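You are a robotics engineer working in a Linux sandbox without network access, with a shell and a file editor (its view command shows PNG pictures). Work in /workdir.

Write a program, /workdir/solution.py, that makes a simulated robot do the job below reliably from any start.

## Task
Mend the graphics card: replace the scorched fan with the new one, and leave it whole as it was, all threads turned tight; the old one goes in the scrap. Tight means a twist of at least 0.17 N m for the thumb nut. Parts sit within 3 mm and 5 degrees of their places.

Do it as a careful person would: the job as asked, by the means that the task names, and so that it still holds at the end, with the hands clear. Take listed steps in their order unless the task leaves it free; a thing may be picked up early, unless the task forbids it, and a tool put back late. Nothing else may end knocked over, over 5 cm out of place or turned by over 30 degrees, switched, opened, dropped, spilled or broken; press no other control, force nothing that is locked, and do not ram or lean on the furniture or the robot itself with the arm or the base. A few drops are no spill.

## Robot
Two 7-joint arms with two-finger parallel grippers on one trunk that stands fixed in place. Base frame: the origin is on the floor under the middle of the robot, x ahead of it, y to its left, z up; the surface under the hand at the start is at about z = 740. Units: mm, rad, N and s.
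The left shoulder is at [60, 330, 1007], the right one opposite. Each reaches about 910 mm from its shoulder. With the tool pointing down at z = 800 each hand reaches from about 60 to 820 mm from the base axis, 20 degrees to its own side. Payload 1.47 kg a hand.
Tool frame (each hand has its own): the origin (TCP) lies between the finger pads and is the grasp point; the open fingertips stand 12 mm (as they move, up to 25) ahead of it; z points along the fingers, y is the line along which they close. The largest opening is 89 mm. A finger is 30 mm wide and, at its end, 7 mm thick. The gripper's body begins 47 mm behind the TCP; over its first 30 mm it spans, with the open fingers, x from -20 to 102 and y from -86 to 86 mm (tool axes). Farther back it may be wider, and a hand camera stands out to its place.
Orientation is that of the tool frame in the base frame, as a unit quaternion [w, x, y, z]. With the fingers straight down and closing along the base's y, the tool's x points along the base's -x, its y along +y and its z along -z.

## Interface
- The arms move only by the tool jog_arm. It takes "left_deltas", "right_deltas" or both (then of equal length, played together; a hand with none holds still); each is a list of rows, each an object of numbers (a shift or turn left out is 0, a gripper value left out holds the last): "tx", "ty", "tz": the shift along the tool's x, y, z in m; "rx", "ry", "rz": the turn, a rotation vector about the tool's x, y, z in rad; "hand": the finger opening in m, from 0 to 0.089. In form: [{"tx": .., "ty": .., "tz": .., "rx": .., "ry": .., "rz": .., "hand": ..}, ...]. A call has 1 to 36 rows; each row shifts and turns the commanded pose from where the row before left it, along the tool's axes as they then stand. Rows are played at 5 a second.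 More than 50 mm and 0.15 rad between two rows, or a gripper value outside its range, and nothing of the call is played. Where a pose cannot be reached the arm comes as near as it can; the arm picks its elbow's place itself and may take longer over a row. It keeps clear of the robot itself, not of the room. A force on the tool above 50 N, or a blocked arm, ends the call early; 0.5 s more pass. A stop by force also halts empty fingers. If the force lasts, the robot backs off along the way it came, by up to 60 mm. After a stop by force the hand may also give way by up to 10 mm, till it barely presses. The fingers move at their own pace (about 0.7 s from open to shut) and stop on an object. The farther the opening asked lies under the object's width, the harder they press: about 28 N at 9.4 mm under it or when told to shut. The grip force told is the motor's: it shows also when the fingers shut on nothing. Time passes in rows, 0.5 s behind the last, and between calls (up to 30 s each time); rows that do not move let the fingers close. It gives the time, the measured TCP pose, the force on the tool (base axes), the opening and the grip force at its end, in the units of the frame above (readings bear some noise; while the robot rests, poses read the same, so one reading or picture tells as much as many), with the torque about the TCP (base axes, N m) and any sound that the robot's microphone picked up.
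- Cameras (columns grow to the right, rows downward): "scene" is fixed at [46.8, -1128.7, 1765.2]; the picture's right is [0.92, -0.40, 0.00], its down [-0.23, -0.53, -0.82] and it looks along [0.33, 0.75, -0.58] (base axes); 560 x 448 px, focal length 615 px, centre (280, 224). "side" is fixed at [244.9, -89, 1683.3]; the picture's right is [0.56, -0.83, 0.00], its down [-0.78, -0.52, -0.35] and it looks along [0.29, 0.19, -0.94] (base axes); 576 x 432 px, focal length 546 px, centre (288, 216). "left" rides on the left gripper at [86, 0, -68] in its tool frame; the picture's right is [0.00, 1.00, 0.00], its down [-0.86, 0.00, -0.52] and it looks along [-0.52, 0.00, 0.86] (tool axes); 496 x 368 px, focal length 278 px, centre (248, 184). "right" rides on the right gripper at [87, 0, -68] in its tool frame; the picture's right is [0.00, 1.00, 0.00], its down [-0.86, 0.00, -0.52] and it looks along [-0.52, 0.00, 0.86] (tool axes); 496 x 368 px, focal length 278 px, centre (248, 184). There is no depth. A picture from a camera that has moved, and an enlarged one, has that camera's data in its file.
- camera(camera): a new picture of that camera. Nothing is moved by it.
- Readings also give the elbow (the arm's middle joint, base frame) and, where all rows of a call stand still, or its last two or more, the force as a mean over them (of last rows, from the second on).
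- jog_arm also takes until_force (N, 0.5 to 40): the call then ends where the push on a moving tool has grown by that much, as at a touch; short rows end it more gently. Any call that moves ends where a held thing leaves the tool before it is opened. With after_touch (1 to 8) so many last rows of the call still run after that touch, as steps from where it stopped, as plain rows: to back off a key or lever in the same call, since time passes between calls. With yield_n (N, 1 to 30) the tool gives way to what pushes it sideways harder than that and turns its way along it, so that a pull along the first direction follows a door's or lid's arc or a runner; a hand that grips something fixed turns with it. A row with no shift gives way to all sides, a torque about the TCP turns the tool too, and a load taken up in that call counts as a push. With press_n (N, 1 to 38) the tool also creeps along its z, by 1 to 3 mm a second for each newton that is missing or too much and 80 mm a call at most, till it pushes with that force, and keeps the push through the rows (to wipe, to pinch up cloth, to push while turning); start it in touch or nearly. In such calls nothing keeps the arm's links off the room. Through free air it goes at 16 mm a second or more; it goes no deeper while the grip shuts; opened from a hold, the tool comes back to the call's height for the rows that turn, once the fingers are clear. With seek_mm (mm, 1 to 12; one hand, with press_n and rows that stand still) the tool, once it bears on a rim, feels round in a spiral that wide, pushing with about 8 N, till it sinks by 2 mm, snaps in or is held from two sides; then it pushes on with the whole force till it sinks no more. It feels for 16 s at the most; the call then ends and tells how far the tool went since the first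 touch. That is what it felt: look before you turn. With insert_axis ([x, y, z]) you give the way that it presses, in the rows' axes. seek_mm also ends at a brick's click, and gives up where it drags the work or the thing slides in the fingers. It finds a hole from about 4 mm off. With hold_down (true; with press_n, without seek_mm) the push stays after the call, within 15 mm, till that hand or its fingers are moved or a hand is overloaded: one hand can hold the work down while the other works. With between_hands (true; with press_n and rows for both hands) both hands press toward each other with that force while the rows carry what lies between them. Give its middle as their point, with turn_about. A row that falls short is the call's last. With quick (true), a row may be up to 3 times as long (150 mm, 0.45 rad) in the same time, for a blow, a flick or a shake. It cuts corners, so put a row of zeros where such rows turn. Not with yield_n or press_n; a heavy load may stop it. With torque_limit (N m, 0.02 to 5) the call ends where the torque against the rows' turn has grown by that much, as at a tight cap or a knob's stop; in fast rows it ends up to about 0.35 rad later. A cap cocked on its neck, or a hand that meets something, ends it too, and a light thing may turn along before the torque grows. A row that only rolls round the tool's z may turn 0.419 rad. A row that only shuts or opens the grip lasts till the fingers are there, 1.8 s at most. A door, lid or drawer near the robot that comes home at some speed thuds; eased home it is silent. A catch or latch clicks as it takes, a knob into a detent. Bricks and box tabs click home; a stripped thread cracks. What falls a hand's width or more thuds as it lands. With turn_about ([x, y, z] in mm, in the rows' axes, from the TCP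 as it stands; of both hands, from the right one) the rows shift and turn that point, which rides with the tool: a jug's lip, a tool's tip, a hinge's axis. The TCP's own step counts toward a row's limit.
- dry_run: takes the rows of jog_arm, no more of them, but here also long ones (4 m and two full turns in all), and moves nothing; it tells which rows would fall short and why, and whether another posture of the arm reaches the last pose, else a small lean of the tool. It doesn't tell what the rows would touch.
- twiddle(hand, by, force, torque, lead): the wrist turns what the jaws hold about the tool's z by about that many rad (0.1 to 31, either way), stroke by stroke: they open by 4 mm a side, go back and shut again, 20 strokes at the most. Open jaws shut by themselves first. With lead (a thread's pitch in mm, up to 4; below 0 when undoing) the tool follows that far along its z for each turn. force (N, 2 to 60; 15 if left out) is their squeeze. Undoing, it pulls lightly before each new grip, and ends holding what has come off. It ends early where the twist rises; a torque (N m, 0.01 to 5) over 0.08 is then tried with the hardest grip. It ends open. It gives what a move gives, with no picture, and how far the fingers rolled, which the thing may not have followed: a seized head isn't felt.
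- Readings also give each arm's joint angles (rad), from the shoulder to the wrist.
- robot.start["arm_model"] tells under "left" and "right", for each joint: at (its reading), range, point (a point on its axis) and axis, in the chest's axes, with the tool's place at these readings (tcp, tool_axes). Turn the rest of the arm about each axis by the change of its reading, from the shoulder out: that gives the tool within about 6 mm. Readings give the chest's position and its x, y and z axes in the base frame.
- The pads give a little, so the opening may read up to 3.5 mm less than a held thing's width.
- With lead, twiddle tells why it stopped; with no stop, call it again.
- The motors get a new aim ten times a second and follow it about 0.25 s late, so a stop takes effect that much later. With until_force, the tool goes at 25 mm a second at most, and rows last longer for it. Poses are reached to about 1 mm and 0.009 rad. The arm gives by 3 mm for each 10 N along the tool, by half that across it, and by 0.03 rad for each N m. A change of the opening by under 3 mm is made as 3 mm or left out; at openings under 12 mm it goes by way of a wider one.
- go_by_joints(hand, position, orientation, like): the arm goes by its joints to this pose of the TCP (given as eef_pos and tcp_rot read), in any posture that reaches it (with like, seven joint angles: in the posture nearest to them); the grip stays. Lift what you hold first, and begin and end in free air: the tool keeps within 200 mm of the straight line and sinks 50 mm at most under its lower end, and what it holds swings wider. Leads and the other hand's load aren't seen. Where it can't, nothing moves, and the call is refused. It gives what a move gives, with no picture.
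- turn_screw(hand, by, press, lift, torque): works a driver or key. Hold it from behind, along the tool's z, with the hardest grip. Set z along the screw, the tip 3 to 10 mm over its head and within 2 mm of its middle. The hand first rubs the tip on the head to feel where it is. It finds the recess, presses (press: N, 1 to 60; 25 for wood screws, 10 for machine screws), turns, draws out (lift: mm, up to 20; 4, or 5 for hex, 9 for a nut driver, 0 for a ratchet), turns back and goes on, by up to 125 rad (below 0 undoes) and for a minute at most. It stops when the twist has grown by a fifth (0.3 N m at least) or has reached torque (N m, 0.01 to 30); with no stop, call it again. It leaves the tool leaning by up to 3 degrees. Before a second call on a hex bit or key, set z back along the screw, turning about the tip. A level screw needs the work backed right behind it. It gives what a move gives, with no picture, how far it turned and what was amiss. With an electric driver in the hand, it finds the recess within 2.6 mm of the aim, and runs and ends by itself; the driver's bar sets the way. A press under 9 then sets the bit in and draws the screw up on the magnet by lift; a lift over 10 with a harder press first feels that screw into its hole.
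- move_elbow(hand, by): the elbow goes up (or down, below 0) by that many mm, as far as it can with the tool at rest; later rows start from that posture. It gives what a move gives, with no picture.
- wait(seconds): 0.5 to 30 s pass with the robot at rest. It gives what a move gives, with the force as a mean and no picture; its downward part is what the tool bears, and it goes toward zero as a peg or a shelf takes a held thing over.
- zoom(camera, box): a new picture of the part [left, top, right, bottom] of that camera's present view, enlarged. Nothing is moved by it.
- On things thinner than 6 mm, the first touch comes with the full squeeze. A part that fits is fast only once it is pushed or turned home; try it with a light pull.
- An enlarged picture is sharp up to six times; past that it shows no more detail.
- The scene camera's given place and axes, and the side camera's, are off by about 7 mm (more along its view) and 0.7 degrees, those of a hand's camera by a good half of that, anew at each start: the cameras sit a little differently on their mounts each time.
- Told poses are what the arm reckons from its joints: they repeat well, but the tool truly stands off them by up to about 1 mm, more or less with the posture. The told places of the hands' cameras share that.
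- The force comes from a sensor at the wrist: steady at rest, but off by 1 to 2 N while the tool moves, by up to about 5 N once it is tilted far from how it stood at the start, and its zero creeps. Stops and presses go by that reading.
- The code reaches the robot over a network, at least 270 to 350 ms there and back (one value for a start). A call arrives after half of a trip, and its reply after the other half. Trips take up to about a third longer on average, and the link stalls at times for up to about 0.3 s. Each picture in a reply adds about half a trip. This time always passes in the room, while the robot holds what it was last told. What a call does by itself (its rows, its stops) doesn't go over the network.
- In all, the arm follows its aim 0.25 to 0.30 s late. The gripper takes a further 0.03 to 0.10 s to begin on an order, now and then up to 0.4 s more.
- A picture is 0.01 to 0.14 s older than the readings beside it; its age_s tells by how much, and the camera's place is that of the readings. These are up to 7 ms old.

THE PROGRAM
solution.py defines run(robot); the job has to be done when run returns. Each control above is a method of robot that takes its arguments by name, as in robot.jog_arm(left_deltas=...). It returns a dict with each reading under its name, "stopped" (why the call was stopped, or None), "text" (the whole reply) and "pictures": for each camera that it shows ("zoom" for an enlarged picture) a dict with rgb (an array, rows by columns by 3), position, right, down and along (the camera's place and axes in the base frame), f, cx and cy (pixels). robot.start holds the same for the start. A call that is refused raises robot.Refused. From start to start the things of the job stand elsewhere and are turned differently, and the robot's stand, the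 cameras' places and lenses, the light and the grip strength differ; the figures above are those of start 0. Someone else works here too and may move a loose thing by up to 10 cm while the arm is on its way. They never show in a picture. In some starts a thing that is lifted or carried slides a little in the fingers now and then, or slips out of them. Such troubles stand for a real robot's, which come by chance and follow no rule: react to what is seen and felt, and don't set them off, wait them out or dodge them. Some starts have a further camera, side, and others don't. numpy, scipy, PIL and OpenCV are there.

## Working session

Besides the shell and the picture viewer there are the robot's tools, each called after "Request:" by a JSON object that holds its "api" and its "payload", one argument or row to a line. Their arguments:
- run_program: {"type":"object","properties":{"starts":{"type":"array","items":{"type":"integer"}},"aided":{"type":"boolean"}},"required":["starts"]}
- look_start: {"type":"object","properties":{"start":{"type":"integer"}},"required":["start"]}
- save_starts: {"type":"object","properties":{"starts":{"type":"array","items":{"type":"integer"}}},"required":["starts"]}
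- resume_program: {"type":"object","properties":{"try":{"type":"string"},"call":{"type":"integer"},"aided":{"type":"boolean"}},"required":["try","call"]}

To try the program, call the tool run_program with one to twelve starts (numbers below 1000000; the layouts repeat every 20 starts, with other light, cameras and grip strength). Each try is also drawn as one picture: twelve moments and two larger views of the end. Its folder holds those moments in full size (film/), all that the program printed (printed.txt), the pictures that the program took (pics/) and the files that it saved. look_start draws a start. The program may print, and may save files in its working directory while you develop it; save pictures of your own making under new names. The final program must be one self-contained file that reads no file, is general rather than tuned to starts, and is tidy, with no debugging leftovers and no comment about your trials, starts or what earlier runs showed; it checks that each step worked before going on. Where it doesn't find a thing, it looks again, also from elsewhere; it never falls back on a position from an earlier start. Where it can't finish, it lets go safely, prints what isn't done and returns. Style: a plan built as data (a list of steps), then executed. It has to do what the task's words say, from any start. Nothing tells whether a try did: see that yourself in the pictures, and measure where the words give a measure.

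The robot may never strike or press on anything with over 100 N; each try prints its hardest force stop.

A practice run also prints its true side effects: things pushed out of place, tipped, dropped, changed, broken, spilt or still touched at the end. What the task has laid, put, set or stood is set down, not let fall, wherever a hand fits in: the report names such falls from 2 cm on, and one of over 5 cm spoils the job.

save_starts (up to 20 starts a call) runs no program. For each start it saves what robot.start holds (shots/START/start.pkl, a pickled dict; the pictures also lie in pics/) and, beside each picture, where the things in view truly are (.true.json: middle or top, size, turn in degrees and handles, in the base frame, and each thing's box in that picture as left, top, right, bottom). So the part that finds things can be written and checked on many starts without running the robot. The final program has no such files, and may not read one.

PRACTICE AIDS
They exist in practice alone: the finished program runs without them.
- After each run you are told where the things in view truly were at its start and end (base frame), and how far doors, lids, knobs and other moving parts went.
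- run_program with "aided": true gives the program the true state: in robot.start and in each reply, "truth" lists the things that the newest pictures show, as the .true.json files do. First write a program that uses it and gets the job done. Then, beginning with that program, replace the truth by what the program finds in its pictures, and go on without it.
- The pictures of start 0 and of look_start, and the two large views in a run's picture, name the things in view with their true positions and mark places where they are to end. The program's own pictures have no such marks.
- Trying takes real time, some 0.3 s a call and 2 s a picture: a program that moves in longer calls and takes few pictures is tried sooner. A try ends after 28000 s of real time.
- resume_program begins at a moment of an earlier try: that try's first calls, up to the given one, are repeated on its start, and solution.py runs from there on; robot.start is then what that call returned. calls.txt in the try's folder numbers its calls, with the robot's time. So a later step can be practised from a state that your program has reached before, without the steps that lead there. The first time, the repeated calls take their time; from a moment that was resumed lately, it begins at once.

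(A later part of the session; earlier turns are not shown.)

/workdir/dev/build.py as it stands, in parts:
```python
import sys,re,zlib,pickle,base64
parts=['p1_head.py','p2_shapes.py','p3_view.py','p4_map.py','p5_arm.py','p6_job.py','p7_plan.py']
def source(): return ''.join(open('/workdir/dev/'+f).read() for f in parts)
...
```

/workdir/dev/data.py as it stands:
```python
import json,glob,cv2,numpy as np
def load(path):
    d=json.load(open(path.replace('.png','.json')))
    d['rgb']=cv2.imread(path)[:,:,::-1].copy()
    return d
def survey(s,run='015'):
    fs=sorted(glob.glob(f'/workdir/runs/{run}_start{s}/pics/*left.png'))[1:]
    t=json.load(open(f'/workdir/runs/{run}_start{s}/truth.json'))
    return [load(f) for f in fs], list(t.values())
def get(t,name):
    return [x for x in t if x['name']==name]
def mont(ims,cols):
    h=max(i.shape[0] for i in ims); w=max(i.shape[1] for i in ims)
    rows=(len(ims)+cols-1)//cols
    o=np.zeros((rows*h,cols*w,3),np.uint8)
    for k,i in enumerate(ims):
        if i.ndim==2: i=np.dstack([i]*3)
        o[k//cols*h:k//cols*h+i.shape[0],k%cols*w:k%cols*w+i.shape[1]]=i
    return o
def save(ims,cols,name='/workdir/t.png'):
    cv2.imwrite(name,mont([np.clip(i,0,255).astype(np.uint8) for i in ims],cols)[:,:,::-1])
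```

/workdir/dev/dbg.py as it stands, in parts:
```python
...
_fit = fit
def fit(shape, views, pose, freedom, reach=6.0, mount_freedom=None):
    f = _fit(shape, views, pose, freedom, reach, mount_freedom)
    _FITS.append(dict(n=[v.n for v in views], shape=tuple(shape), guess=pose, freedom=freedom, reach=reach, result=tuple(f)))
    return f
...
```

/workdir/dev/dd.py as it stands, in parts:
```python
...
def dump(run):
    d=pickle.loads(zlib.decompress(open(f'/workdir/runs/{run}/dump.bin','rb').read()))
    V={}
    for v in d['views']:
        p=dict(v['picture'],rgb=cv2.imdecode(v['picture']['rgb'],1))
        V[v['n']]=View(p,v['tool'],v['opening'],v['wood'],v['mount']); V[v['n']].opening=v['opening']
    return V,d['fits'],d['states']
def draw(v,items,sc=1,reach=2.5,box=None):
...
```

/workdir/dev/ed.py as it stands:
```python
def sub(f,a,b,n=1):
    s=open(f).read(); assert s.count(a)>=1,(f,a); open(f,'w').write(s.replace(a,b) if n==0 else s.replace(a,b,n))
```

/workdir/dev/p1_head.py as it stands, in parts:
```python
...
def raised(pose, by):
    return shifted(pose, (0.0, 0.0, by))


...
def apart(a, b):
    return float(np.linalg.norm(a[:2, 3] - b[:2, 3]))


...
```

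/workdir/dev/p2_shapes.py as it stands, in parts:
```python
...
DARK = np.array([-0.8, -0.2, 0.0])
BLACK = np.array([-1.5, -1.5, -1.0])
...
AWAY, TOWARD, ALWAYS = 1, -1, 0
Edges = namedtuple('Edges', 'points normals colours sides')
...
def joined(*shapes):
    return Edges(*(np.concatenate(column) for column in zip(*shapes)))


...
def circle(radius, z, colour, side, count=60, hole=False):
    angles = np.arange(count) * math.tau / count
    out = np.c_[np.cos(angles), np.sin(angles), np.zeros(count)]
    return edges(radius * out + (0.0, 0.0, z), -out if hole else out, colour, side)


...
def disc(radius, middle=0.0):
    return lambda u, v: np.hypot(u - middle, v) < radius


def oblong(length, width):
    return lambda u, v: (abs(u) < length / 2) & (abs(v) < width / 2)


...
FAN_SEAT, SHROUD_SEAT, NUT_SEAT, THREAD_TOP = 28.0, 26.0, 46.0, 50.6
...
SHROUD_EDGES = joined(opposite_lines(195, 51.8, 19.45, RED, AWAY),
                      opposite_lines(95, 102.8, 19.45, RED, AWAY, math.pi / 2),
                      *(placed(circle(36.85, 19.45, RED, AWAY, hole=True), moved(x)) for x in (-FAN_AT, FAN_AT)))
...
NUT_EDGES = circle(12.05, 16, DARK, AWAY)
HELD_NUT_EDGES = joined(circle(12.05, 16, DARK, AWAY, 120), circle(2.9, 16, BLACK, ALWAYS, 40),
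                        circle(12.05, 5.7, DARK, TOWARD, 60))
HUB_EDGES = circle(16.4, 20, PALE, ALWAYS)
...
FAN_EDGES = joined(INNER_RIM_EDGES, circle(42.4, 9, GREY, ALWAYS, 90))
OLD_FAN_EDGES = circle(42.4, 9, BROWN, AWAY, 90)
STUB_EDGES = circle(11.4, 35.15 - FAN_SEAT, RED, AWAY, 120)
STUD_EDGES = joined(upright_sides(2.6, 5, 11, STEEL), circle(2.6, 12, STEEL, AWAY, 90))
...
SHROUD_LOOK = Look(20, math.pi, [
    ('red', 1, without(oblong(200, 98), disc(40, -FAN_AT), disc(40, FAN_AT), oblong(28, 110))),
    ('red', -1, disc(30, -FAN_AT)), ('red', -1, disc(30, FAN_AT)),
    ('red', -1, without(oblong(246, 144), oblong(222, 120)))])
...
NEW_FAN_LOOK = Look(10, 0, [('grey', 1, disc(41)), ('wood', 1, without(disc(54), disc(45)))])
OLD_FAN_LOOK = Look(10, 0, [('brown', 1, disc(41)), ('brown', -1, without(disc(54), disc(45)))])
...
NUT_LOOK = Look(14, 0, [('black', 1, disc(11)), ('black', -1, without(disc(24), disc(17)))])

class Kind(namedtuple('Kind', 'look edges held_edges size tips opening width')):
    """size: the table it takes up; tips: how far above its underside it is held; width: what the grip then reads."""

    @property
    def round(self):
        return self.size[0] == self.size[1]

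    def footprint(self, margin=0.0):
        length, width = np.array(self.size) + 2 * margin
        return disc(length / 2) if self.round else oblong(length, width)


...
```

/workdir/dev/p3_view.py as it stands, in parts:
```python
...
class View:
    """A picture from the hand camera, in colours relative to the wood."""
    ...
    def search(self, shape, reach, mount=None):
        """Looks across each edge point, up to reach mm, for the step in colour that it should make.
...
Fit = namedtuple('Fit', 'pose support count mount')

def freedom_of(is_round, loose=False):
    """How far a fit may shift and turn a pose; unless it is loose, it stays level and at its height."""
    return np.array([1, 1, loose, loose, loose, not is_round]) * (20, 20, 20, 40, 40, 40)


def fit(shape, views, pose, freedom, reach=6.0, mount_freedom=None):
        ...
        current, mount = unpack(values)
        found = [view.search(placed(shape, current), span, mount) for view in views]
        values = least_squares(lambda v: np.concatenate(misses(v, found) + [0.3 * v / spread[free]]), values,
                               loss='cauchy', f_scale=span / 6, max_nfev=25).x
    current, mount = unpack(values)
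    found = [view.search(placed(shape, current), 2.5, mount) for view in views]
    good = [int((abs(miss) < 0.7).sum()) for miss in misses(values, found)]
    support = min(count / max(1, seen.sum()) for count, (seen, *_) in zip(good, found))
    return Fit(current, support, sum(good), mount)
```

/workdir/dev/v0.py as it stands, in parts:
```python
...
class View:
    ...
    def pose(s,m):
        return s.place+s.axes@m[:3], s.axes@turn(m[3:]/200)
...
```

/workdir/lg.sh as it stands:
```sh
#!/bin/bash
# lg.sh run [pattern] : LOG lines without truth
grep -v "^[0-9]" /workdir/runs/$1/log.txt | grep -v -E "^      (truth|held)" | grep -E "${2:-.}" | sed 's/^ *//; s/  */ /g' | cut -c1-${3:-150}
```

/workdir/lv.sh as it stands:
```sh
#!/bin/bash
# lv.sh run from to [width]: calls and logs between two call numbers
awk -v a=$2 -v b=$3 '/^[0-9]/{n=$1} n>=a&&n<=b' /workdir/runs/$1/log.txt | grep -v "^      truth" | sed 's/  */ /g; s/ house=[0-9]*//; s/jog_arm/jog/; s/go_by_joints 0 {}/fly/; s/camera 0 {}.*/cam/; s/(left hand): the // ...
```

```bash
cd /workdir; ./lv.sh 027_start42 293 303 120 | grep -v " cam$"; ./lg.sh 027_start42 "probe far" 100 | head -12; echo; for r in 30 32 33 34 35 36 37 38 41 42; do echo $r; ./lg.sh 027_start$r "hold (near|far)|in hand (near|far)|measure stud|probe (near|far) nut .0, 0" 110; done | sed 's/^\[[0-9]* [0-9]*s\] //; s/in hand //; s/ nut//' | paste -s -d' ' | sed 's/ hold/\nhold/g' | cut -c1-260
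```

```text
293 817.5 jog 5 {} p=[673.4, 276.2, 794.3] h=0.6 w=31.9 f=[-0.3, 0.6, -0.5] 
294 819.5 jog 6 {'uf': 4} p=[673.0, 276.3, 769.7] h=0.6 w=31.9 f=[-0.3, 0.5, -0.1] 
295 821.0 jog 2 {} p=[673.0, 276.2, 769.8] h=0.6 w=22.0 f=[-0.3, 0.6, -0.1] 
 [296 821s] measure far nut [672.97 276.04 740.2 ] -112.86 d [ 0.01 -0.02 0. ] 1.0 13
 [296 821s] hold far nut [ 0.08 0.04 29.6 ] 22.0
297 823.8 jog 7 {} p=[673.1, 276.2, 836.6] h=0.6 w=22.0 f=[-0.3, 0.5, -1.0] 
 held far nut off [-1.1 0.1 0. ] tilt 0 yaw 23
298 825.8 fly p=[641.5, 100.0, 843.2] h=26.7 w=22.0 f=[-0.6, 0.6, -0.9] 
 held far nut off [-0.4 -0.4 -1.4] tilt 0 yaw 22
 held far nut off [ 0.1 -1.3 -2.4] tilt 0 yaw 23
300 825.8 zoom 0 {} p=[641.5, 100.0, 843.2] h=26.7 w=22.0 f=[-0.6, 0.6, -0.9] 
 held far nut off [ 0.1 -1.3 -2.4] tilt 0 yaw 23
 [300 826s] in hand far nut flat [-2.38 -1.28 29.61] 2.8 0.79 64
 [300 826s] in hand far nut loose [ 2.04 -1.26 26.1 ] [ 1. 0.5 -0. ] 0.97 76
 [300 826s] measure card [633.24 115.81 740.2 ] -86.66 d [-0.25 0.48 0. ] 0.94 72
301 825.8 zoom 0 {} p=[641.5, 100.0, 843.2] h=26.7 w=22.0 f=[-0.6, 0.6, -0.9] 
 held far nut off [-1.8 0. 1.1] tilt 0 yaw 23
 [301 826s] measure stud [675.2 118.1 786.2] 27.07 d [ 0.03 -0.15 0. ] 1.0 86
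302 829.4 jog 4 {} p=[674.2, 115.7, 844.3] h=27.0 w=22.0 f=[-0.2, 0.2, -0.3] 
 held far nut off [-1.9 1.6 2.2] tilt 1 yaw 23
303 830.9 jog 3 {} p=[674.2, 116.8, 828.0] h=27.1 w=22.0 f=[-0.6, 0.3, -0.5] 
 held far nut off [-2.4 0.3 1.9] tilt 1 yaw 23
[304 832s] probe far nut (0, 0) True 10.56 [-0.12 0.25] [-0.6, 0.4, -0.1]
[307 837s] probe far nut (1, 0) True 10.46 [ 0.26 -0.31] [-0.5, 0.7, 0.2]
[310 841s] probe far nut (-1, 0) True 10.46 [-0.41 -0.18] [-0.1, 0.1, 0.4]
[313 845s] probe far nut (0, 1) True 10.46 [-0.36 -0.16] [0.0, 0.5, 0.1]
[316 849s] probe far nut (0, -1) True 10.56 [-0.19 0.16] [-0.5, 0.6, 0.0]
[319 854s] probe far nut (1, 1) True 9.86 [0.13 0.58] [0.6, 1.0, -0.2]
[322 858s] probe far nut (-1, -1) True 10.56 [-0.08 0.43] [-0.5, 0.8, -0.1]
[325 862s] probe far nut (1, -1) True 10.66 [0.1 0.3] [-0.5, 0.7, 0.0]
[328 866s] probe far nut (-1, 1) True 10.46 [-0.05 0.1 ] [-0.7, 0.6, -0.3]
[331 871s] probe far nut (2, 0) True 9.26 [0.05 0.72] [-0.3, 0.7, -0.8]
[334 875s] probe far nut (-2, 0) True 10.56 [-0.2 -0.22] [-0.3, 0.5, 0.6]
[368 930s] probe far nut (0, 0) True -0.1 [-0.28 0.24] [-0.8, -0.2, -0.1]

30
hold near [-0.09 -0.44 30. ] 22.5 near flat [ 5.69 -0.4 29.98] 5.78 0.82 65 near loose [ 1.57 -0.18 33.52] [-0.3 -1.4 0. ] 1.0 81 measure stud [667.49 217.64 785.2 ] 18.98 d [-0.61 -0.95 0. ] 1.0 85 probe near (0, 0) True 3.92 [0.18 0.55] [1.3, -0.8, -1.0]
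hold far [-0.1 -0.05 29.7 ] 22.5 far flat [ 2.7 -0.22 29.69] 2.8 1.0 80 far loose [ 2.19 0.09 30.58] [ 2.1 -0.4 -0. ] 1.0 80 measure stud [750.68 211.62 785.2 ] 18.87 d [-0.27 -0.91 0. ] 1.0 85 probe far (0, 0) True 9.78 [-0.19 0.02] [-0.5, -0.4, 0.6] 32
hold near [-0.25 0.42 30.5 ] 22.3 near flat [-0.28 0.5 30.5 ] 0.09 0.95 76 near loose [ 1.52 0.88 28.92] [ 1.5 -1.1 -0. ] 0.95 76 measure stud [524.78 143.14 786.1 ] 23.59 d [ 0.8 -0.38 0. ] 1.0 85 probe near (0, 0) True 0.3 [-0.05 -0.1 ] [0.0, 0.0, -0.6]
hold far [-0.47 0.04 30.5 ] 22.1 far flat [-3.03 0.63 30.49] 2.62 0.83 67 far loose [ 1.31 0.64 26.84] [1.5 0.4 0. ] 1.0 80 measure stud [607.64 143.32 786.1 ] 23.9 d [ 0.53 -0.22 0. ] 1.0 85 probe far (0, 0) True 9.23 [-0.13 -0.49] [0.0, 0.0, -0.5]
hold far [ 0.48 0.52 30.1 ] 22.1 far flat [ 0.82 0.32 30.1 ] 0.39 1.0 80 far loose [ 2.48 0.31 28.72] [ 1.4 0.6 -0. ] 1.0 80 measure stud [607.54 143.49 786.1 ] 22.01 d [ 0.52 -0.4 0. ] 1.0 85 probe far (0, 0) True -0.2 [-0.23 0.45] [-0.5, -0.3, -0.4] 33
hold near [-0.53 -0.58 30.4 ] 22.4 near flat [-0.41 -0.27 30.4 ] 0.33 0.9 73 near loose [ 1.81 -0.83 28.8 ] [ 1. 2.7 -0. ] 0.89 71 measure stud [506.52 138.75 785.5 ] 5.88 d [ 0.57 -0.25 0. ] 1.0 85 probe near (0, 0) True -0.2 [-0.28 -0.37] [0.8, 0.5, 0.5]
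hold far [-0.09 -0.55 30.6 ] 22.4 far flat [ 0.29 0.09 30.6 ] 0.74 1.0 81 far loose [ 2.01 0.11 29.3 ] [ 1.3 0.5 -0. ] 1.0 80 measure stud [584.94 113.33 785.5 ] 5.57 d [ 0.63 -0.24 0. ] 1.0 85 probe far (0, 0) True 0.3 [-0.01 -0.31] [0.9, 1.0, 0.7] 34
hold near [-0.4 0.39 29.9 ] 22.3 near flat [-0.41 0.59 29.9 ] 0.2 1.0 81 near loose [ 1.42 0.75 28.47] [ 1.4 -0.4 -0. ] 1.0 80 measure stud [601.7 93.75 787. ] 27.77 d [0.52 0.14 0. ] 1.0 85 probe near (0, 0) True 0.1 [-0.39 -0.06] [0.1, 0.2, 0.1]
hold far [ 0.03 0.23 29.6 ] 22.0 far flat [ 0.44 0.65 29.6 ] 0.59 0.99 79 far loose [ 2.09 0.82 28.3 ] [ 1.3 -0.4 0. ] 0.99 78 measure stud [682.67 97.1 787. ] 26.84 d [-0.68 -0.45 0. ] 1.0 85 probe far (0, 0) True 0.2 [0.04 0.04] [0.4, 0.2, 0.3] 35
hold near [-0.87 -0.09 30.7 ] 22.4 near flat [-0.43 0.1 30.7 ] 0.49 0.7 57 near loose [ 0.45 2.11 36.38] [26.6 5.2 0. ] 0.48 39 measure stud [517.95 205.82 787. ] 26.49 d [ 0.09 -0.73 0. ] 1.0 85 probe near (0, 0) True -0.1 [-0.08 -0.49] [-0.8, -0.9, -1.1]
hold far [-0.53 -0.39 30.8 ] 22.4 far flat [-0.23 0.64 30.8 ] 1.07 0.99 80 far loose [ 2.1 0.26 28.96] [ 0.9 2. -0. ] 1.0 80 measure stud [599.49 209.1 787. ] 26.25 d [-0.01 0.11 0. ] 1.0 85 probe far (0, 0) True -0.2 [-0.01 -0.47] [-0.6, 0.2, 0.0] 36
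hold near [-0.55 -0.21 30.2 ] 22.4 near flat [-0.76 0.74 30.2 ] 0.97 0.63 51 near loose [-4.68 -1.73 40.88] [20.9 16.9 -0.1] 0.48 40 measure stud [390.74 200.55 785.6 ] 20.54 d [ 0.89 -1.19 0. ] 1.0 85 probe near (0, 0) True 6.8 [-0.07 -0.13] [0.7, -0.9, -0.1]
hold near [-1.31 0.19 29.9 ] 22.1 near flat [-1.16 0.21 29.9 ] 0.15 0.59 47 near loose [-6.16 -1.39 41.6 ] [21.6 14.9 0.1] 0.45 38 measure stud [390.82 200.69 785.6 ] 22.01 d [ 0.98 -1.26 0. ] 1.0 85 probe near (0, 0) True 6.8 [-0.36 0.01] [0.2, -0.5, -1.0]
hold far [-0.98 0.22 30.1 ] 22.1 far flat [-0.82 0.38 30.1 ] 0.22 0.95 76 far loose [ 2.34 0.46 27.46] [1.4 0.3 0. ] 0.97 76 measure stud [472.88 190.62 785.6 ] 19.05 d [-0.98 -0.75 0. ] 1.0 85 probe far (0, 0) True 7.2 [-0.13 -0.75] [0.3, -1.0, -0.6] 37
hold near [-0.03 -0.47 30. ] 22.0 near flat [-0.26 -0.3 30. ] 0.28 1.0 80 near loose [ 1.77 -0.34 28.29] [1.2 0.7 0. ] 1.0 79 measure stud [492.35 173.33 785.5 ] 35.85 d [ 0.12 -0.89 0. ] 1.0 85 probe near (0, 0) True 0.0 [-0.54 -0.12] [-1.1, -0.7, -1.5]
hold far [ 0.62 -0.1 30. ] 23.7 far flat [ 0.77 0.34 30. ] 0.47 0.99 83 far loose [ 2.23 0.36 28.79] [1.1 0.5 0. ] 1.0 83 measure stud [573.49 190.07 785.5 ] 35.88 d [ 0.38 -1.24 0. ] 1.0 85 probe far (0, 0) True 0.5 [ 0.09 -0.46] [-0.5, -0.7, 0.5] 38
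hold near [-0.13 -0.2 29.8 ] 22.0 near flat [-0.35 -0.33 29.8 ] 0.26 0.74 59 near loose [ 7.29 -3.97 28.56] [18.5 21.5 -0.1] 0.6 46 measure stud [532.15 127.35 785.6 ] 9.98 d [-0.52 -0.61 0. ] 1.0 85 probe near (0, 0) True 0.2 [0.05 0.22] [-0.7, 0.2, -0.1]
hold far [-0.6 -0.09 30.1 ] 22.4 far flat [-0.06 0.22 30.1 ] 0.62 1.0 81 far loose [ 1.77 -0.13 28.73] [1.2 2.3 0. ] 1.0 80 measure stud [613.12 110.99 785.6 ] 11.72 d [-0.43 -0.3 0. ] 1.0 85 probe far (0, 0) True 0.2 [-0.08 -0.25] [0.5, -0.3, 0.3] 41
hold near [3.30e-01 3.00e-02 3.05e+01] 22.3 near flat [-1.10e-01 3.00e-02 3.05e+01] 0.44 0.7 57 near loose [ 8.18 3.4 28.99] [29.6 -0.3 -0.1] 0.55 43 measure stud [509.43 207.59 785.6 ] 24.89 d [0.53 0.12 0. ] 1.0 85 probe near (0, 0) True 0.0 [-0.49 0.33] [-1
hold far [-0.3 0.14 29.9 ] 22.3 far flat [ 0.1 0.23 29.9 ] 0.41 0.99 79 far loose [ 2.1 0.2 28.29] [ 1.3 0.8 -0. ] 1.0 79 measure stud [592.84 208.57 785.6 ] 24.58 d [ 0.77 -0.35 0. ] 1.0 85 probe far (0, 0) True 0.3 [-0.18 0.22] [0.0, 0.1, -2.0] 42
hold near [4.60e-01 2.00e-02 3.02e+01] 22.0 near flat [ 0.15 0.19 30.2 ] 0.35 0.99 78 near loose [ 1.79 0.34 28.95] [1.5 0.2 0. ] 0.99 78 measure stud [592.24 113.16 786.2 ] 26.02 d [-0.13 -0.36 0. ] 1.0 85 probe near (0, 0) True 0.1 [ 0.11 -0.31] [-0.8, 0.5, 
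hold far [ 0.08 0.04 29.6 ] 22.0 far flat [-2.38 -1.28 29.61] 2.8 0.79 64 far loose [ 2.04 -1.26 26.1 ] [ 1. 0.5 -0. ] 0.97 76 measure stud [675.2 118.1 786.2] 27.07 d [ 0.03 -0.15 0. ] 1.0 86 probe far (0, 0) True 10.56 [-0.12 0.25] [-0.6, 0.4, -0.1]
hold far [-0.27 0.07 30. ] 22.0 far flat [-0.82 -0.09 30. ] 0.56 0.94 75 far loose [ 1.69 0.07 28.06] [1.6 0.2 0. ] 0.95 74 measure stud [675.51 117.98 786.2 ] 26.02 d [-0.04 0.03 0. ] 1.0 85 probe far (0, 0) True -0.1 [-0.28 0.24] [-0.8, -0.2, -0.1]
```

```bash
cd /workdir; ./lg.sh 027_start38 "measure near nut|SETB" | sed -n 3,9p;  ./lg.sh 027_start42 "measure near nut|SETB|new fan" | sed -n 5,20p; ./lg.sh 027_start36 "tray|SETB|new fan" | sed -n 3,18p; grep -A1 -E "^(150|188) " runs/027_start36/log.txt | grep truth | cut -c1-250; grep -A1 -E "^(198|211) " runs/027_start38/log.txt | grep truth | cut -c1-250;  grep -A1 -E "^(211) " runs/027_start42/log.txt | grep truth | cut -c1-250
cd dev; cat > t3.py <<'E'
from dd import *
ims=[]
for run,ns in [(a.split(':')[0],[int(x) for x in a.split(':')[1].split(',')]) for a in sys.argv[3:]]:
    V,F,S=dump(run)
    for n in ns:
        im=draw(V[n],[(f['shape'],f['result'][0]) for f in F if f['n']==[n]][:int(sys.argv[2])],1)
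        cv2.putText(im,run[-2:]+':'+str(n),(4,16),0,.6,(255,255,0),2); ims.append(im)
save(ims,int(sys.argv[1]))
E
python3 t3.py 3 3 027_start38:198,211 027_start42:211 027_start36:150 027_start31:168,243
```

```text
[194 543s] measure near nut [470.99 149.27 739.6 ] -132.09 d [-1.08 1.79 0. ] 1.0 33
[198 549s] measure near nut [470.89 149.45 739.6 ] -132.09 d [-0.1 0.18 0. ] 1.0 11
[198 549s] SETBACK the near nut is not where it was
[211 569s] measure near nut [387.51 167.15 739.6 ] -132.09 d [-0.49 3.15 0. ] 0.36 12
[211 569s] SETBACK the near nut is not where it was
[231 601s] measure near nut [471.24 149.45 739.6 ] -132.09 d [-0.76 -0.55 0. ] 1.0 33
[235 607s] measure near nut [471.14 149.23 739.6 ] -132.09 d [-0.1 -0.22 0. ] 1.0 12
[158 480s] STEP fit the new fan
[161 486s] measure new fan [602.64 347.98 740.2 ] 0.0 d [-1.36 -0.02 0. ] 0.96 201
[164 492s] SETBACK the new fan is not in the fingers
[174 506s] spot new fan [628. 404.] 0 0.93
[177 514s] measure new fan [627.18 405.09 740.2 ] 0.0 d [-0.82 1.09 0. ] 0.96 202
[181 520s] measure new fan [627.09 404.98 740.2 ] 0.0 d [-0.08 -0.11 0. ] 0.92 131
[181 520s] hold new fan [ 0.71 0.53 36.3 ] 32.9
[184 525s] in hand new fan flat [ 0.96 0.28 36.3 ] 0.36 0.87 124
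[184 525s] in hand new fan loose [ 0.85 0.26 36.52] [ 0.1 -0.2 -0. ] 0.87 124
[187 534s] probe new fan (0, 0) True -0.1 [-0.01 0.43] [0.1, 0.6, 0.2]
[191 539s] measure new fan [630.72 163.57 767.63] -86.57 d [-0.17 0.17 -0.57] 0.88 159
[191 539s] seat new fan [-0.18 -0.16 -0.57] 0.41
[211 571s] measure near nut [886.8 207.65 740.2 ] -143.09 d [6.8 7.65 0. ] 0.39 16
[211 571s] SETBACK the near nut is not where it was
[223 591s] measure near nut [598.53 -42.56 740.2 ] -143.09 d [ 0.53 -2.56 0. ] 1.0 33
[227 597s] measure near nut [598.68 -42.6 740.2 ] -143.09 d [ 0.15 -0.04 0. ] 1.0 12
[31 51s] spot tray [622. 60.] -38 1.0
[31 51s] spot new fan [592. 220.] 0 0.99
[150 455s] measure tray [635.22 48.59 739.6 ] -37.79 d [ 13.22 -11.41 0. ] 0.38 14
[150 455s] SETBACK the tray is not where it was
[166 478s] spot tray [622. 60.] -38 1.0
[166 478s] spot new fan [592. 220.] 0 0.99
[176 496s] measure tray [622.52 57.68 739.6 ] -38.53 d [ 0.52 -2.32 0. ] 0.67 26
[184 510s] spot tray [622. 58.] -38 0.99
[184 510s] fan in tray [3. 2. 4.] 0.82
[184 510s] STEP fit the new fan
[187 514s] measure new fan [592.59 220.54 739.6 ] 0.0 d [0.59 0.54 0. ] 0.97 204
[190 520s] SETBACK the new fan is not in the fingers
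[200 534s] spot tray [622. 60.] -38 1.0
[200 534s] spot new fan [620. 262.] 0 0.96
[203 541s] measure new fan [620.24 263.19 739.6 ] 0.0 d [0.24 1.19 0. ] 0.96 201
[207 547s] measure new fan [619.53 262.57 739.6 ] 0.0 d [-0.7 -0.61 0. ] 0.76 104
      truth card 431 199 769 y-93 t0; shro 521 388 758 y-44 t0; fan 593 220 750 y-111 t0; fan 430 152 778 y-94 t0; nut 543 141 748 y7 t0; nut 478 37 748 y-7 t0; old 585 73 828 y-106 t0; tray 622 58 750 y-38 t0
      truth card 572 120 769 y-102 t0; shro 574 119 784 y-102 t0; fan 583 165 778 y93 t0; fan 563 73 778 y-102 t0; nut 471 149 748 y4 t0; nut 655 261 748 y22 t0; old 691 -124 754 y-121 t0; tray 689 -123 750 y-90 t0
      truth card 572 120 769 y-102 t0; shro 574 119 784 y-102 t0; fan 583 165 778 y93 t0; fan 563 73 778 y-102 t0; nut 471 149 748 y4 t0; nut 655 261 748 y22 t0; old 691 -124 754 y-121 t0
      truth card 632 117 769 y-86 t0; shro 634 116 784 y-87 t0; fan 631 163 778 y-149 t0; fan 637 69 778 y-87 t0; nut 598 -42 748 y-7 t0; nut 672 276 748 y24 t0; old 485 -19 754 y-110 t0
```

View /workdir/t.png

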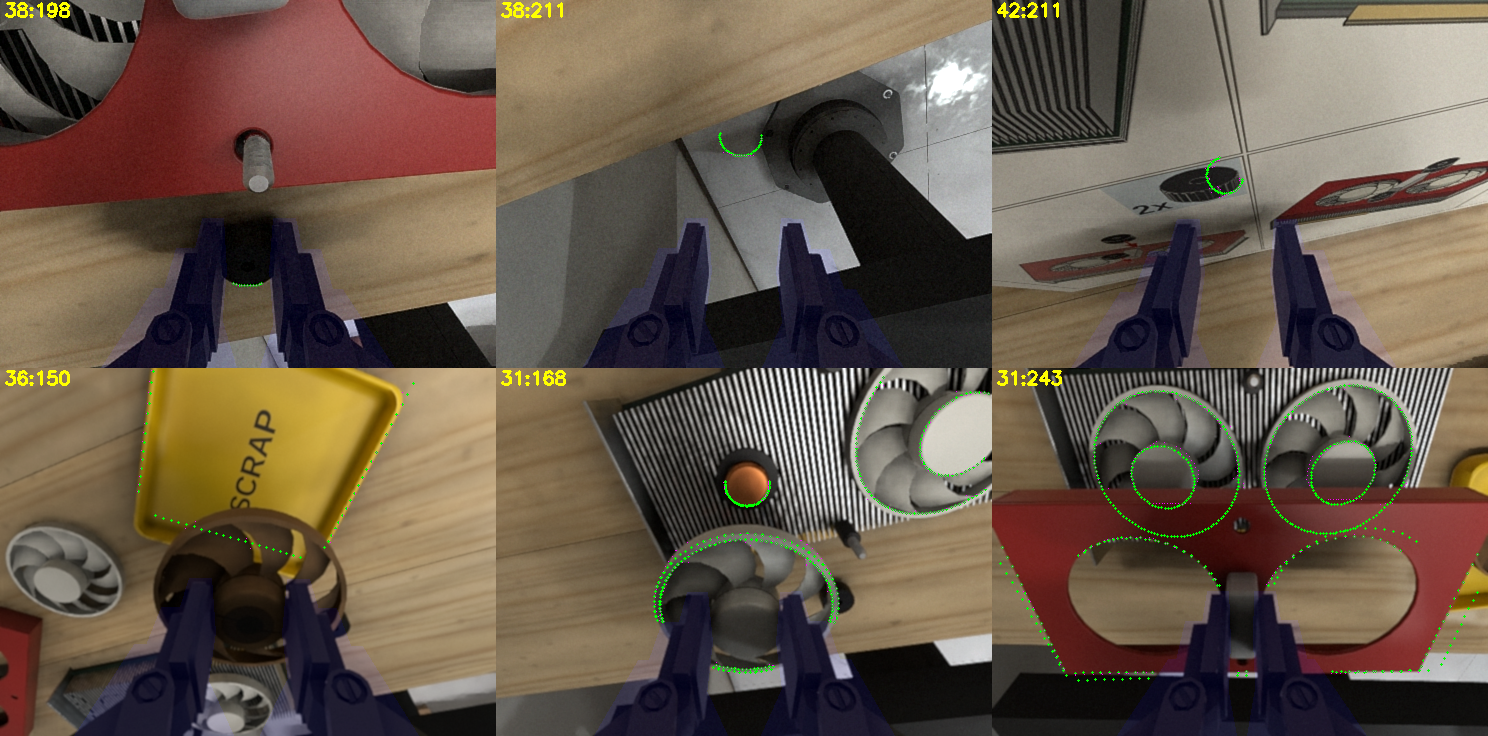

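```bash
cd /workdir/dev; cat > t4.py <<'E'
from dd import *
import glob
D=[]
for r in sorted(glob.glob('/workdir/runs/02[67]*')):
    run=r.split('/')[-1]
    V,F,S=dump(run)
    L=open(r+'/log.txt').read().split('\n')
    for i,f in enumerate(F):
        if len(f['shape'][0])==len(HELD_NUT_EDGES.points) and f['freedom'][2]<1:
            n=f['n'][0]
            import re
            pr=[(int(re.search(r'\[(\d+) ',l).group(1)),l) for l in L if '] probe' in l]
            p=[l for k,l in pr if k>n][0]
            short=float(re.search(r'True (\S+)',p).group(1))
            flat,loose=f['result'],F[i+1]['result']
            if run[:3]=='026': used=loose if apart(flat[0],f['guess'])>.9 or flat[1]<.6 else flat
            else: used=loose if apart(flat[0],f['guess'])>1.6 or loose[1]>flat[1]+.1 else flat
            D.append(dict(run=run,n=n,zoom=V[n],whole=V[n-1],stud=V[n+1],guess=f['guess'],used=used[0],short=short,card=F[i+2],studfit=F[i+3],flat=flat))
pickle.dump([{k:(v.__dict__ if isinstance(v,View) else v) for k,v in d.items()} for d in D],open('nuts.pkl','wb'))
ims=[]
for d in D[:24]:
    im=d['zoom'].rgb; im=np.sqrt(np.clip(im,0,9))*np.float32([170,160,140]); im=cv2.resize(im,(240,240),interpolation=cv2.INTER_AREA)
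    cv2.putText(im,d['run'][-2:]+' %.2f'%d['flat'][1],(4,16),0,.5,(255,255,0),1); ims.append(im)
save(ims,6); print(len(D), D[0]['zoom'].rgb.shape)
E
python3 t4.py
```

```text
29 (368, 496, 3)
```

View /workdir/t.png

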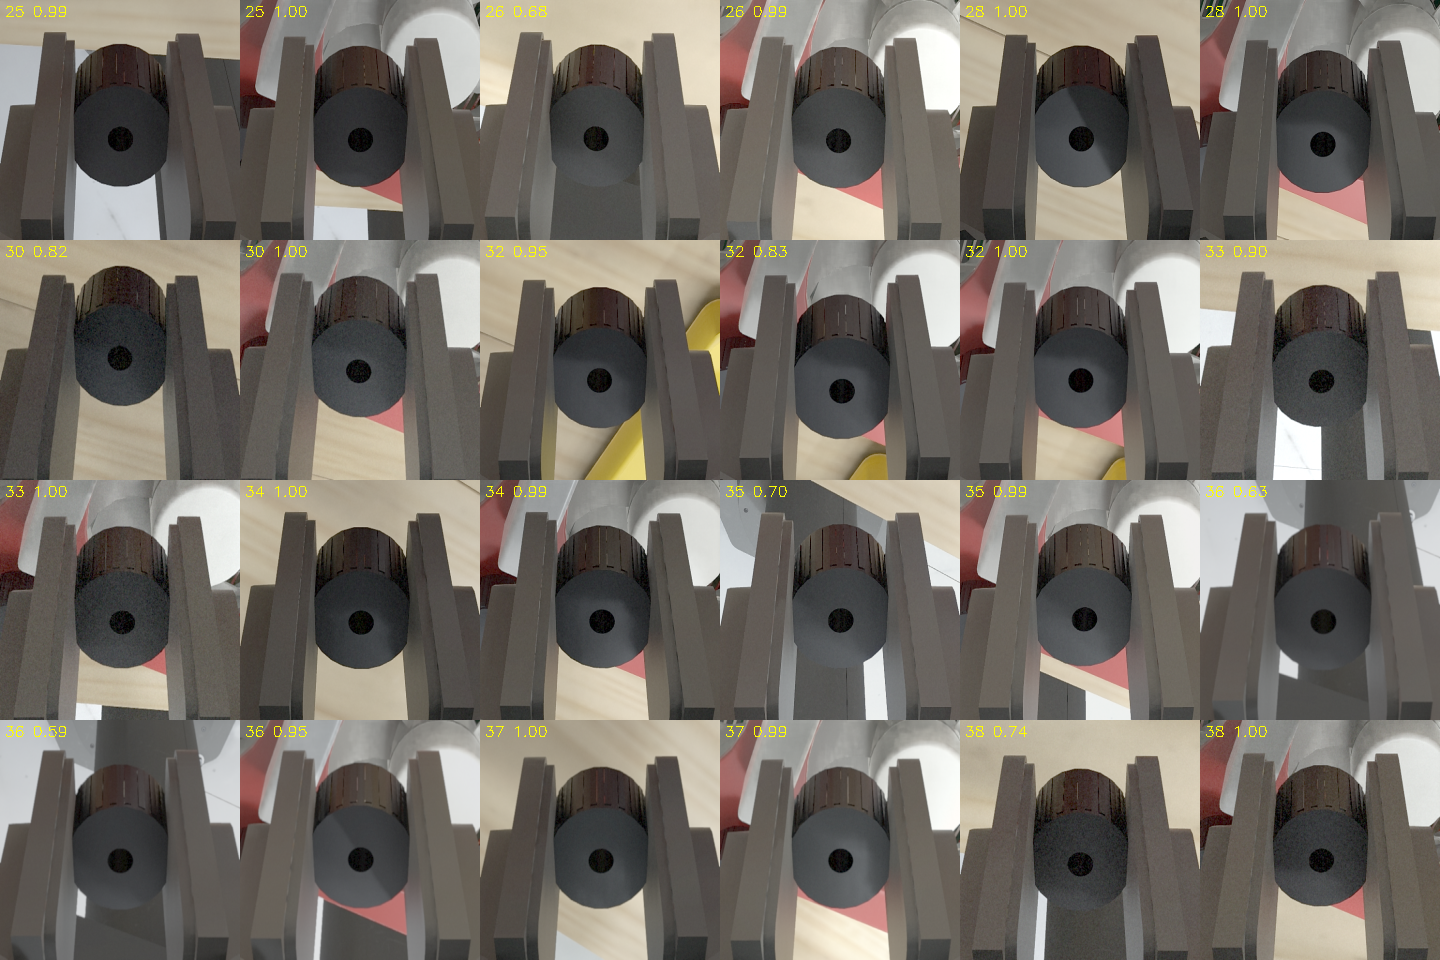

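```bash
cd /workdir/dev; cat > t5.py <<'E'
from dd import *
def mk(d):
    v=View.__new__(View); v.__dict__.update(d); return v
D=pickle.load(open('nuts.pkl','rb'))
XYZ=np.array([20,20,20,0,0,0]); XYZY=np.array([20,20,20,0,0,40])
rows=[]
for d in D:
    z,w=mk(d['zoom']),mk(d['whole'])
    c=d['card']; cf=fit(Edges(*c['shape']),[w],c['result'][0],XYZY,4)
    a=fit(HELD_NUT_EDGES,[z],d['guess'],XYZ,6)
    m2=joined(circle(2.9,16,BLACK,ALWAYS,40),circle(12.05,5.7,DARK,TOWARD,120))
    b=fit(m2,[z],a.pose,XYZ,2)
    obs=d['short'] if d['short']<4 else d['short']-8.3
    dc=cf.pose[2,3]-c['result'][0][2,3]
    I=np.linalg.inv(z.tool)
    pa=d['used'][2,3]-a.pose[2,3]; pb=d['used'][2,3]-b.pose[2,3]
    rows.append((obs,dc,pa,pb))
    print(d['run'][-2:],'obs %5.2f card %5.2f (%.2f) a %5.2f b %5.2f | res a %5.2f b %5.2f'%(obs,dc,cf.support,pa,pb,obs-dc-pa,obs-dc-pb),(I@a.pose)[:3,3],round(a.support,2),(I@b.pose)[:3,3],round(b.support,2))
R=np.array(rows); ok=abs(R[:,0])<3
for name,e in (('none',R[:,0]),('a',R[:,0]-R[:,2]),('b',R[:,0]-R[:,3]),('a+c',R[:,0]-R[:,2]-R[:,1]),('b+c',R[:,0]-R[:,3]-R[:,1])): print(name,np.median(e).round(2),e[ok].std().round(2))
E
python3 t5.py
```

```text
25 obs -0.28 card -0.06 (0.96) a -0.98 b -1.79 | res a  0.75 b  1.57 [ 0.91 -0.08 29.33] 0.99 [ 1.63 -0.13 28.51] 0.99
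25 obs  0.23 card -0.25 (0.92) a -0.35 b -1.00 | res a  0.83 b  1.49 [ 1.16 -0.02 29.65] 1.0 [ 1.73 -0.04 28.99] 1.0
26 obs  0.30 card  0.24 (0.98) a -1.39 b -1.37 | res a  1.44 b  1.43 [ 1.11 -0.   28.61] 0.68 [ 1.1   0.01 28.63] 1.0
26 obs  0.50 card -0.03 (0.93) a -0.59 b -1.45 | res a  1.12 b  1.98 [ 0.88  0.48 29.71] 0.99 [ 1.61  0.49 28.86] 0.97
28 obs -0.01 card  0.07 (0.96) a -0.51 b -1.35 | res a  0.43 b  1.26 [ 1.14  0.64 29.09] 1.0 [ 1.81  0.58 28.25] 1.0
28 obs  1.90 card  0.23 (0.96) a  0.60 b -0.27 | res a  1.07 b  1.94 [ 0.85  0.61 28.64] 1.0 [ 1.55  0.54 27.78] 1.0
30 obs  3.92 card -0.32 (0.97) a -0.41 b -0.10 | res a  4.65 b  4.34 [ 2.16 -0.45 33.11] 1.0 [ 1.9  -0.48 33.42] 1.0
30 obs  1.48 card -0.05 (0.92) a  0.76 b -0.20 | res a  0.77 b  1.73 [ 1.07 -0.21 31.35] 1.0 [ 1.93 -0.22 30.38] 1.0
32 obs  0.30 card  0.14 (0.96) a -1.11 b -1.80 | res a  1.28 b  1.97 [ 0.89  0.5  29.38] 0.95 [ 1.48  0.45 28.69] 1.0
32 obs  0.93 card -0.13 (0.92) a  0.75 b -0.23 | res a  0.30 b  1.28 [ 0.28  0.59 27.6 ] 1.0 [ 1.13  0.57 26.62] 1.0
32 obs -0.20 card  0.12 (0.95) a -0.65 b -1.64 | res a  0.33 b  1.32 [ 1.52  0.32 29.44] 1.0 [ 2.34  0.3  28.45] 1.0
33 obs -0.20 card  0.09 (0.96) a -0.94 b -1.73 | res a  0.64 b  1.44 [ 0.67 -0.26 29.47] 0.9 [ 1.42 -0.26 28.68] 1.0
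33 obs  0.30 card  0.21 (0.90) a -0.54 b -1.46 | res a  0.62 b  1.55 [ 0.93  0.1  30.06] 1.0 [ 1.8   0.11 29.13] 1.0
34 obs  0.10 card  0.03 (0.96) a -0.84 b -1.65 | res a  0.90 b  1.71 [ 0.57  0.56 29.06] 1.0 [ 1.32  0.5  28.25] 1.0
34 obs  0.20 card -0.00 (0.92) a -0.77 b -1.48 | res a  0.97 b  1.68 [ 1.33  0.62 28.83] 0.99 [ 2.    0.56 28.12] 0.99
35 obs -0.10 card -0.29 (0.96) a -1.20 b -1.56 | res a  1.38 b  1.75 [ 0.84  0.06 29.5 ] 0.7 [ 1.19  0.06 29.14] 0.93
35 obs -0.20 card  0.22 (0.94) a -1.11 b -2.02 | res a  0.70 b  1.60 [ 1.04  0.62 29.69] 1.0 [ 1.85  0.65 28.78] 1.0
36 obs -1.50 card -0.25 (0.96) a -2.57 b -3.07 | res a  1.32 b  1.82 [ 1.96  0.79 27.63] 0.66 [ 2.44  0.78 27.13] 0.82
36 obs -1.50 card -0.26 (0.96) a -2.69 b -2.73 | res a  1.45 b  1.48 [ 1.61  0.25 27.22] 0.59 [ 1.65  0.25 27.19] 0.78
36 obs -1.10 card  0.37 (0.88) a -1.99 b -2.82 | res a  0.53 b  1.35 [ 1.42  0.4  28.12] 0.98 [ 2.12  0.4  27.29] 1.0
37 obs  0.00 card  0.25 (0.94) a -1.05 b -1.97 | res a  0.80 b  1.72 [ 0.87 -0.31 28.95] 1.0 [ 1.62 -0.31 28.03] 1.0
37 obs  0.50 card  0.34 (0.95) a -0.65 b -1.45 | res a  0.81 b  1.61 [ 1.45  0.34 29.35] 1.0 [ 2.12  0.35 28.54] 1.0
38 obs  0.20 card  0.03 (0.96) a -1.17 b -1.41 | res a  1.34 b  1.58 [ 0.87 -0.35 28.63] 0.74 [ 1.1  -0.33 28.39] 1.0
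38 obs  0.20 card  0.05 (0.92) a -0.47 b -1.56 | res a  0.63 b  1.72 [ 0.47  0.25 29.62] 1.0 [ 1.43  0.3  28.54] 1.0
41 obs  0.00 card  0.22 (0.99) a -1.59 b -1.73 | res a  1.37 b  1.51 [ 1.44  0.05 28.9 ] 0.69 [ 1.57  0.06 28.76] 1.0
41 obs  0.30 card  0.33 (0.93) a -0.82 b -1.84 | res a  0.79 b  1.81 [ 1.02  0.24 29.08] 1.0 [ 1.89  0.27 28.06] 1.0
42 obs  0.10 card -0.17 (1.00) a -0.57 b -1.40 | res a  0.84 b  1.67 [ 0.82  0.21 29.62] 0.99 [ 1.57  0.22 28.79] 1.0
42 obs  2.26 card -0.06 (0.89) a  0.52 b -0.15 | res a  1.81 b  2.48 [ 1.27 -1.25 26.62] 0.97 [ 1.91 -1.24 25.94] 1.0
42 obs -0.10 card -0.29 (0.94) a -1.19 b -2.04 | res a  1.38 b  2.23 [ 0.61 -0.04 28.81] 0.94 [ 1.39 -0.05 27.96] 1.0
none 0.2 0.8
a 1.05 0.37
b 1.72 0.3
a+c 0.84 0.38
b+c 1.67 0.27
```

```bash
cd /workdir/dev; python3 -c "import scipy,cv2,numpy,sys; print(scipy.__version__,cv2.__version__,numpy.__version__,sys.version)"; nproc; cat > t5.py <<'E'
from dd import *
def mk(d):
    v=View.__new__(View); v.__dict__.update(d); return v
D=pickle.load(open('nuts.pkl','rb'))
XYZ=np.array([20,20,20,0,0,0])
for name,m in dict(b=joined(circle(2.9,16,BLACK,ALWAYS,40),circle(12.05,5.3,DARK,TOWARD,120)),
   c=joined(circle(2.9,16,BLACK,ALWAYS,40),circle(12.05,5.3,DARK,TOWARD,120),circle(12.05,16,DARK,AWAY,60)),
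   d=joined(circle(2.9,16,BLACK,ALWAYS,40),circle(12.2,5.5,DARK,TOWARD,120),circle(12.15,16,DARK,AWAY,60))).items():
  R=[]
  for d in D:
    z=mk(d['zoom'])
    b=max((fit(m,[z],raised(d['guess'],k),XYZ,4) for k in (0,-4,-8,3)),key=lambda f:f.count)
    obs=d['short'] if d['short']<4 else d['short']-8.3
    R.append((obs-(d['used'][2,3]-b.pose[2,3]),b.support,*(np.linalg.inv(z.tool)@b.pose)[:3,3],abs(d['short'])<1))
  R=np.array(R); ok=R[:,5]>0
  print(name,'res',R[ok,0].mean().round(2),R[ok,0].std().round(2),'sup',np.sort(R[:,1])[:4],'x',R[ok,2].mean().round(2),R[ok,2].std().round(2),'fails',R[~ok][:,[0,2,4]].round(1).tolist())
E
python3 t5.py
```

```text
1.16.1 4.12.0 2.3.5 3.13.15 (main, Aug  5 2026, 12:25:43) [GCC 15.3.0]
2
b res 0.63 0.25 sup [0.78 0.82 0.93 0.97] x 0.45 0.35 fails [[1.1, 0.5, 28.8], [3.1, 0.8, 34.4], [0.7, 0.8, 31.4], [0.0, -0.0, 27.7], [0.6, 1.5, 28.1], [0.2, 0.6, 28.2], [0.7, 1.1, 28.3], [1.4, 0.7, 27.0]]
c res 0.36 0.25 sup [0.65 0.73 0.8  0.84] x 0.23 0.31 fails [[0.8, 0.3, 29.2], [3.4, 1.1, 34.0], [0.3, 0.5, 31.8], [-0.4, -0.4, 28.1], [0.5, 1.4, 28.2], [0.3, 0.6, 28.1], [0.4, 0.8, 28.6], [1.2, 0.5, 27.2]]
d res 0.2 0.26 sup [0.65 0.73 0.8  0.84] x 0.09 0.28 fails [[0.5, 0.0, 29.4], [3.3, 1.0, 34.2], [0.1, 0.3, 31.9], [-0.6, -0.6, 28.3], [0.4, 1.3, 28.3], [0.2, 0.6, 28.2], [0.2, 0.6, 28.8], [1.0, 0.4, 27.4]]
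```

```bash
cd /workdir/dev; mkdir -p bak1; cp p?_*.py dbg.py bak1/; python3 - <<'E'
from ed import sub
import re
# ---- shapes
sub('p2_shapes.py','''HELD_NUT_EDGES = joined(circle(12.05, 16, DARK, AWAY, 120), circle(2.9, 16, BLACK, ALWAYS, 40),
                        circle(12.05, 5.7, DARK, TOWARD, 60))''','''CLOSE_NUT_EDGES = joined(circle(12.15, 16, DARK, AWAY), circle(2.9, 16, BLACK, ALWAYS, 40),
                         circle(12.2, 5.5, DARK, TOWARD, 120))''')
s=open('p2_shapes.py').read()
s=re.sub(r"TRAY_EDGES = .*\n","",s)
i=s.index("class Kind(")
s=s[:i]+'''# How a part goes on the card: it is looked at from `up` and `back` of its place, where `pin` shows. It comes
# to `rest` so far above its seat, or stands `depth` higher on the pin's top; tries lie `spacing` apart.
Fitting = namedtuple('Fitting', 'up back pin rest depth spacing pace')


class Kind(namedtuple('Kind', 'look edges close_edges size tips opening width fitting')):
    """size: the table it takes up; tips: how far above its underside it is held; width: what the grip then reads."""

    @property
    def round(self):
        return self.size[0] == self.size[1]

    def footprint(self, margin=0.0):
        length, width = np.array(self.size) + 2 * margin
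        return disc(length / 2) if self.round else oblong(length, width)

    def freedom(self, freedom):
        return freedom * (1, 1, 1, 1, 1, not self.round)


NUT = Kind(NUT_LOOK, NUT_EDGES, CLOSE_NUT_EDGES, (50, 50), 4.0, 32, (20, 25.5),
           Fitting(28, 38, STUD_EDGES, THREAD_TOP - NUT_SEAT, 8.3, 0.8, 0.6))
SHROUD = Kind(SHROUD_LOOK, SHROUD_EDGES, SHROUD_EDGES, (208, 106), 22.5, 32, (9.5, 15),
              Fitting(50, 50, None, 0.0, 16.5, 1.4, 1.0))
NEW_FAN = Kind(NEW_FAN_LOOK, FAN_EDGES, joined(FAN_EDGES, HUB_EDGES), (88, 88), 11.7, 44, (29.5, 35.5),
               Fitting(42, 48, STUB_EDGES, 0.0, 9.0, 0.9, 0.8))
OLD_FAN = Kind(OLD_FAN_LOOK, OLD_FAN_EDGES, joined(OLD_FAN_EDGES, HUB_EDGES), (88, 88), 11.7, 44, (29.5, 35.5), None)

'''
open('p2_shapes.py','w').write(s)
# ---- view
s=open('p3_view.py').read()
i=s.index("def freedom_of("); j=s.index("def fit(")
s=s[:i].rstrip('\n')+'''

# How far a fit may shift and turn a pose: in its plane, also up and down, or in every way.
FLAT, LEVEL, LOOSE = np.array([(20, 20, 0, 0, 0, 40), (20, 20, 20, 0, 0, 40), (20, 20, 20, 40, 40, 40)])


'''+s[j:]
s=s.replace('''    return Fit(current, support, sum(good), mount)
''','''    return Fit(current, support, sum(good), mount)


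def best_fit(shape, views, guesses, freedom, reach):
    return max((fit(shape, views, guess, freedom, reach) for guess in guesses), key=lambda found: found.count)
''')
open('p3_view.py','w').write(s)
E
sed -n '/^# Seen from above/,/^NUT_LOOK/p' p2_shapes.py | head -3; tail -c 300 p3_view.py
```

```text
# Seen from above, each region (surface, 1 or -1, outline) does or does not show that surface.
Look = namedtuple('Look', 'height symmetry regions')
SHROUD_LOOK = Look(20, math.pi, [
port = min(count / max(1, seen.sum()) for count, (seen, *_) in zip(good, found))
    return Fit(current, support, sum(good), mount)


def best_fit(shape, views, guesses, freedom, reach):
    return max((fit(shape, views, guess, freedom, reach) for guess in guesses), key=lambda found: found.count)
```

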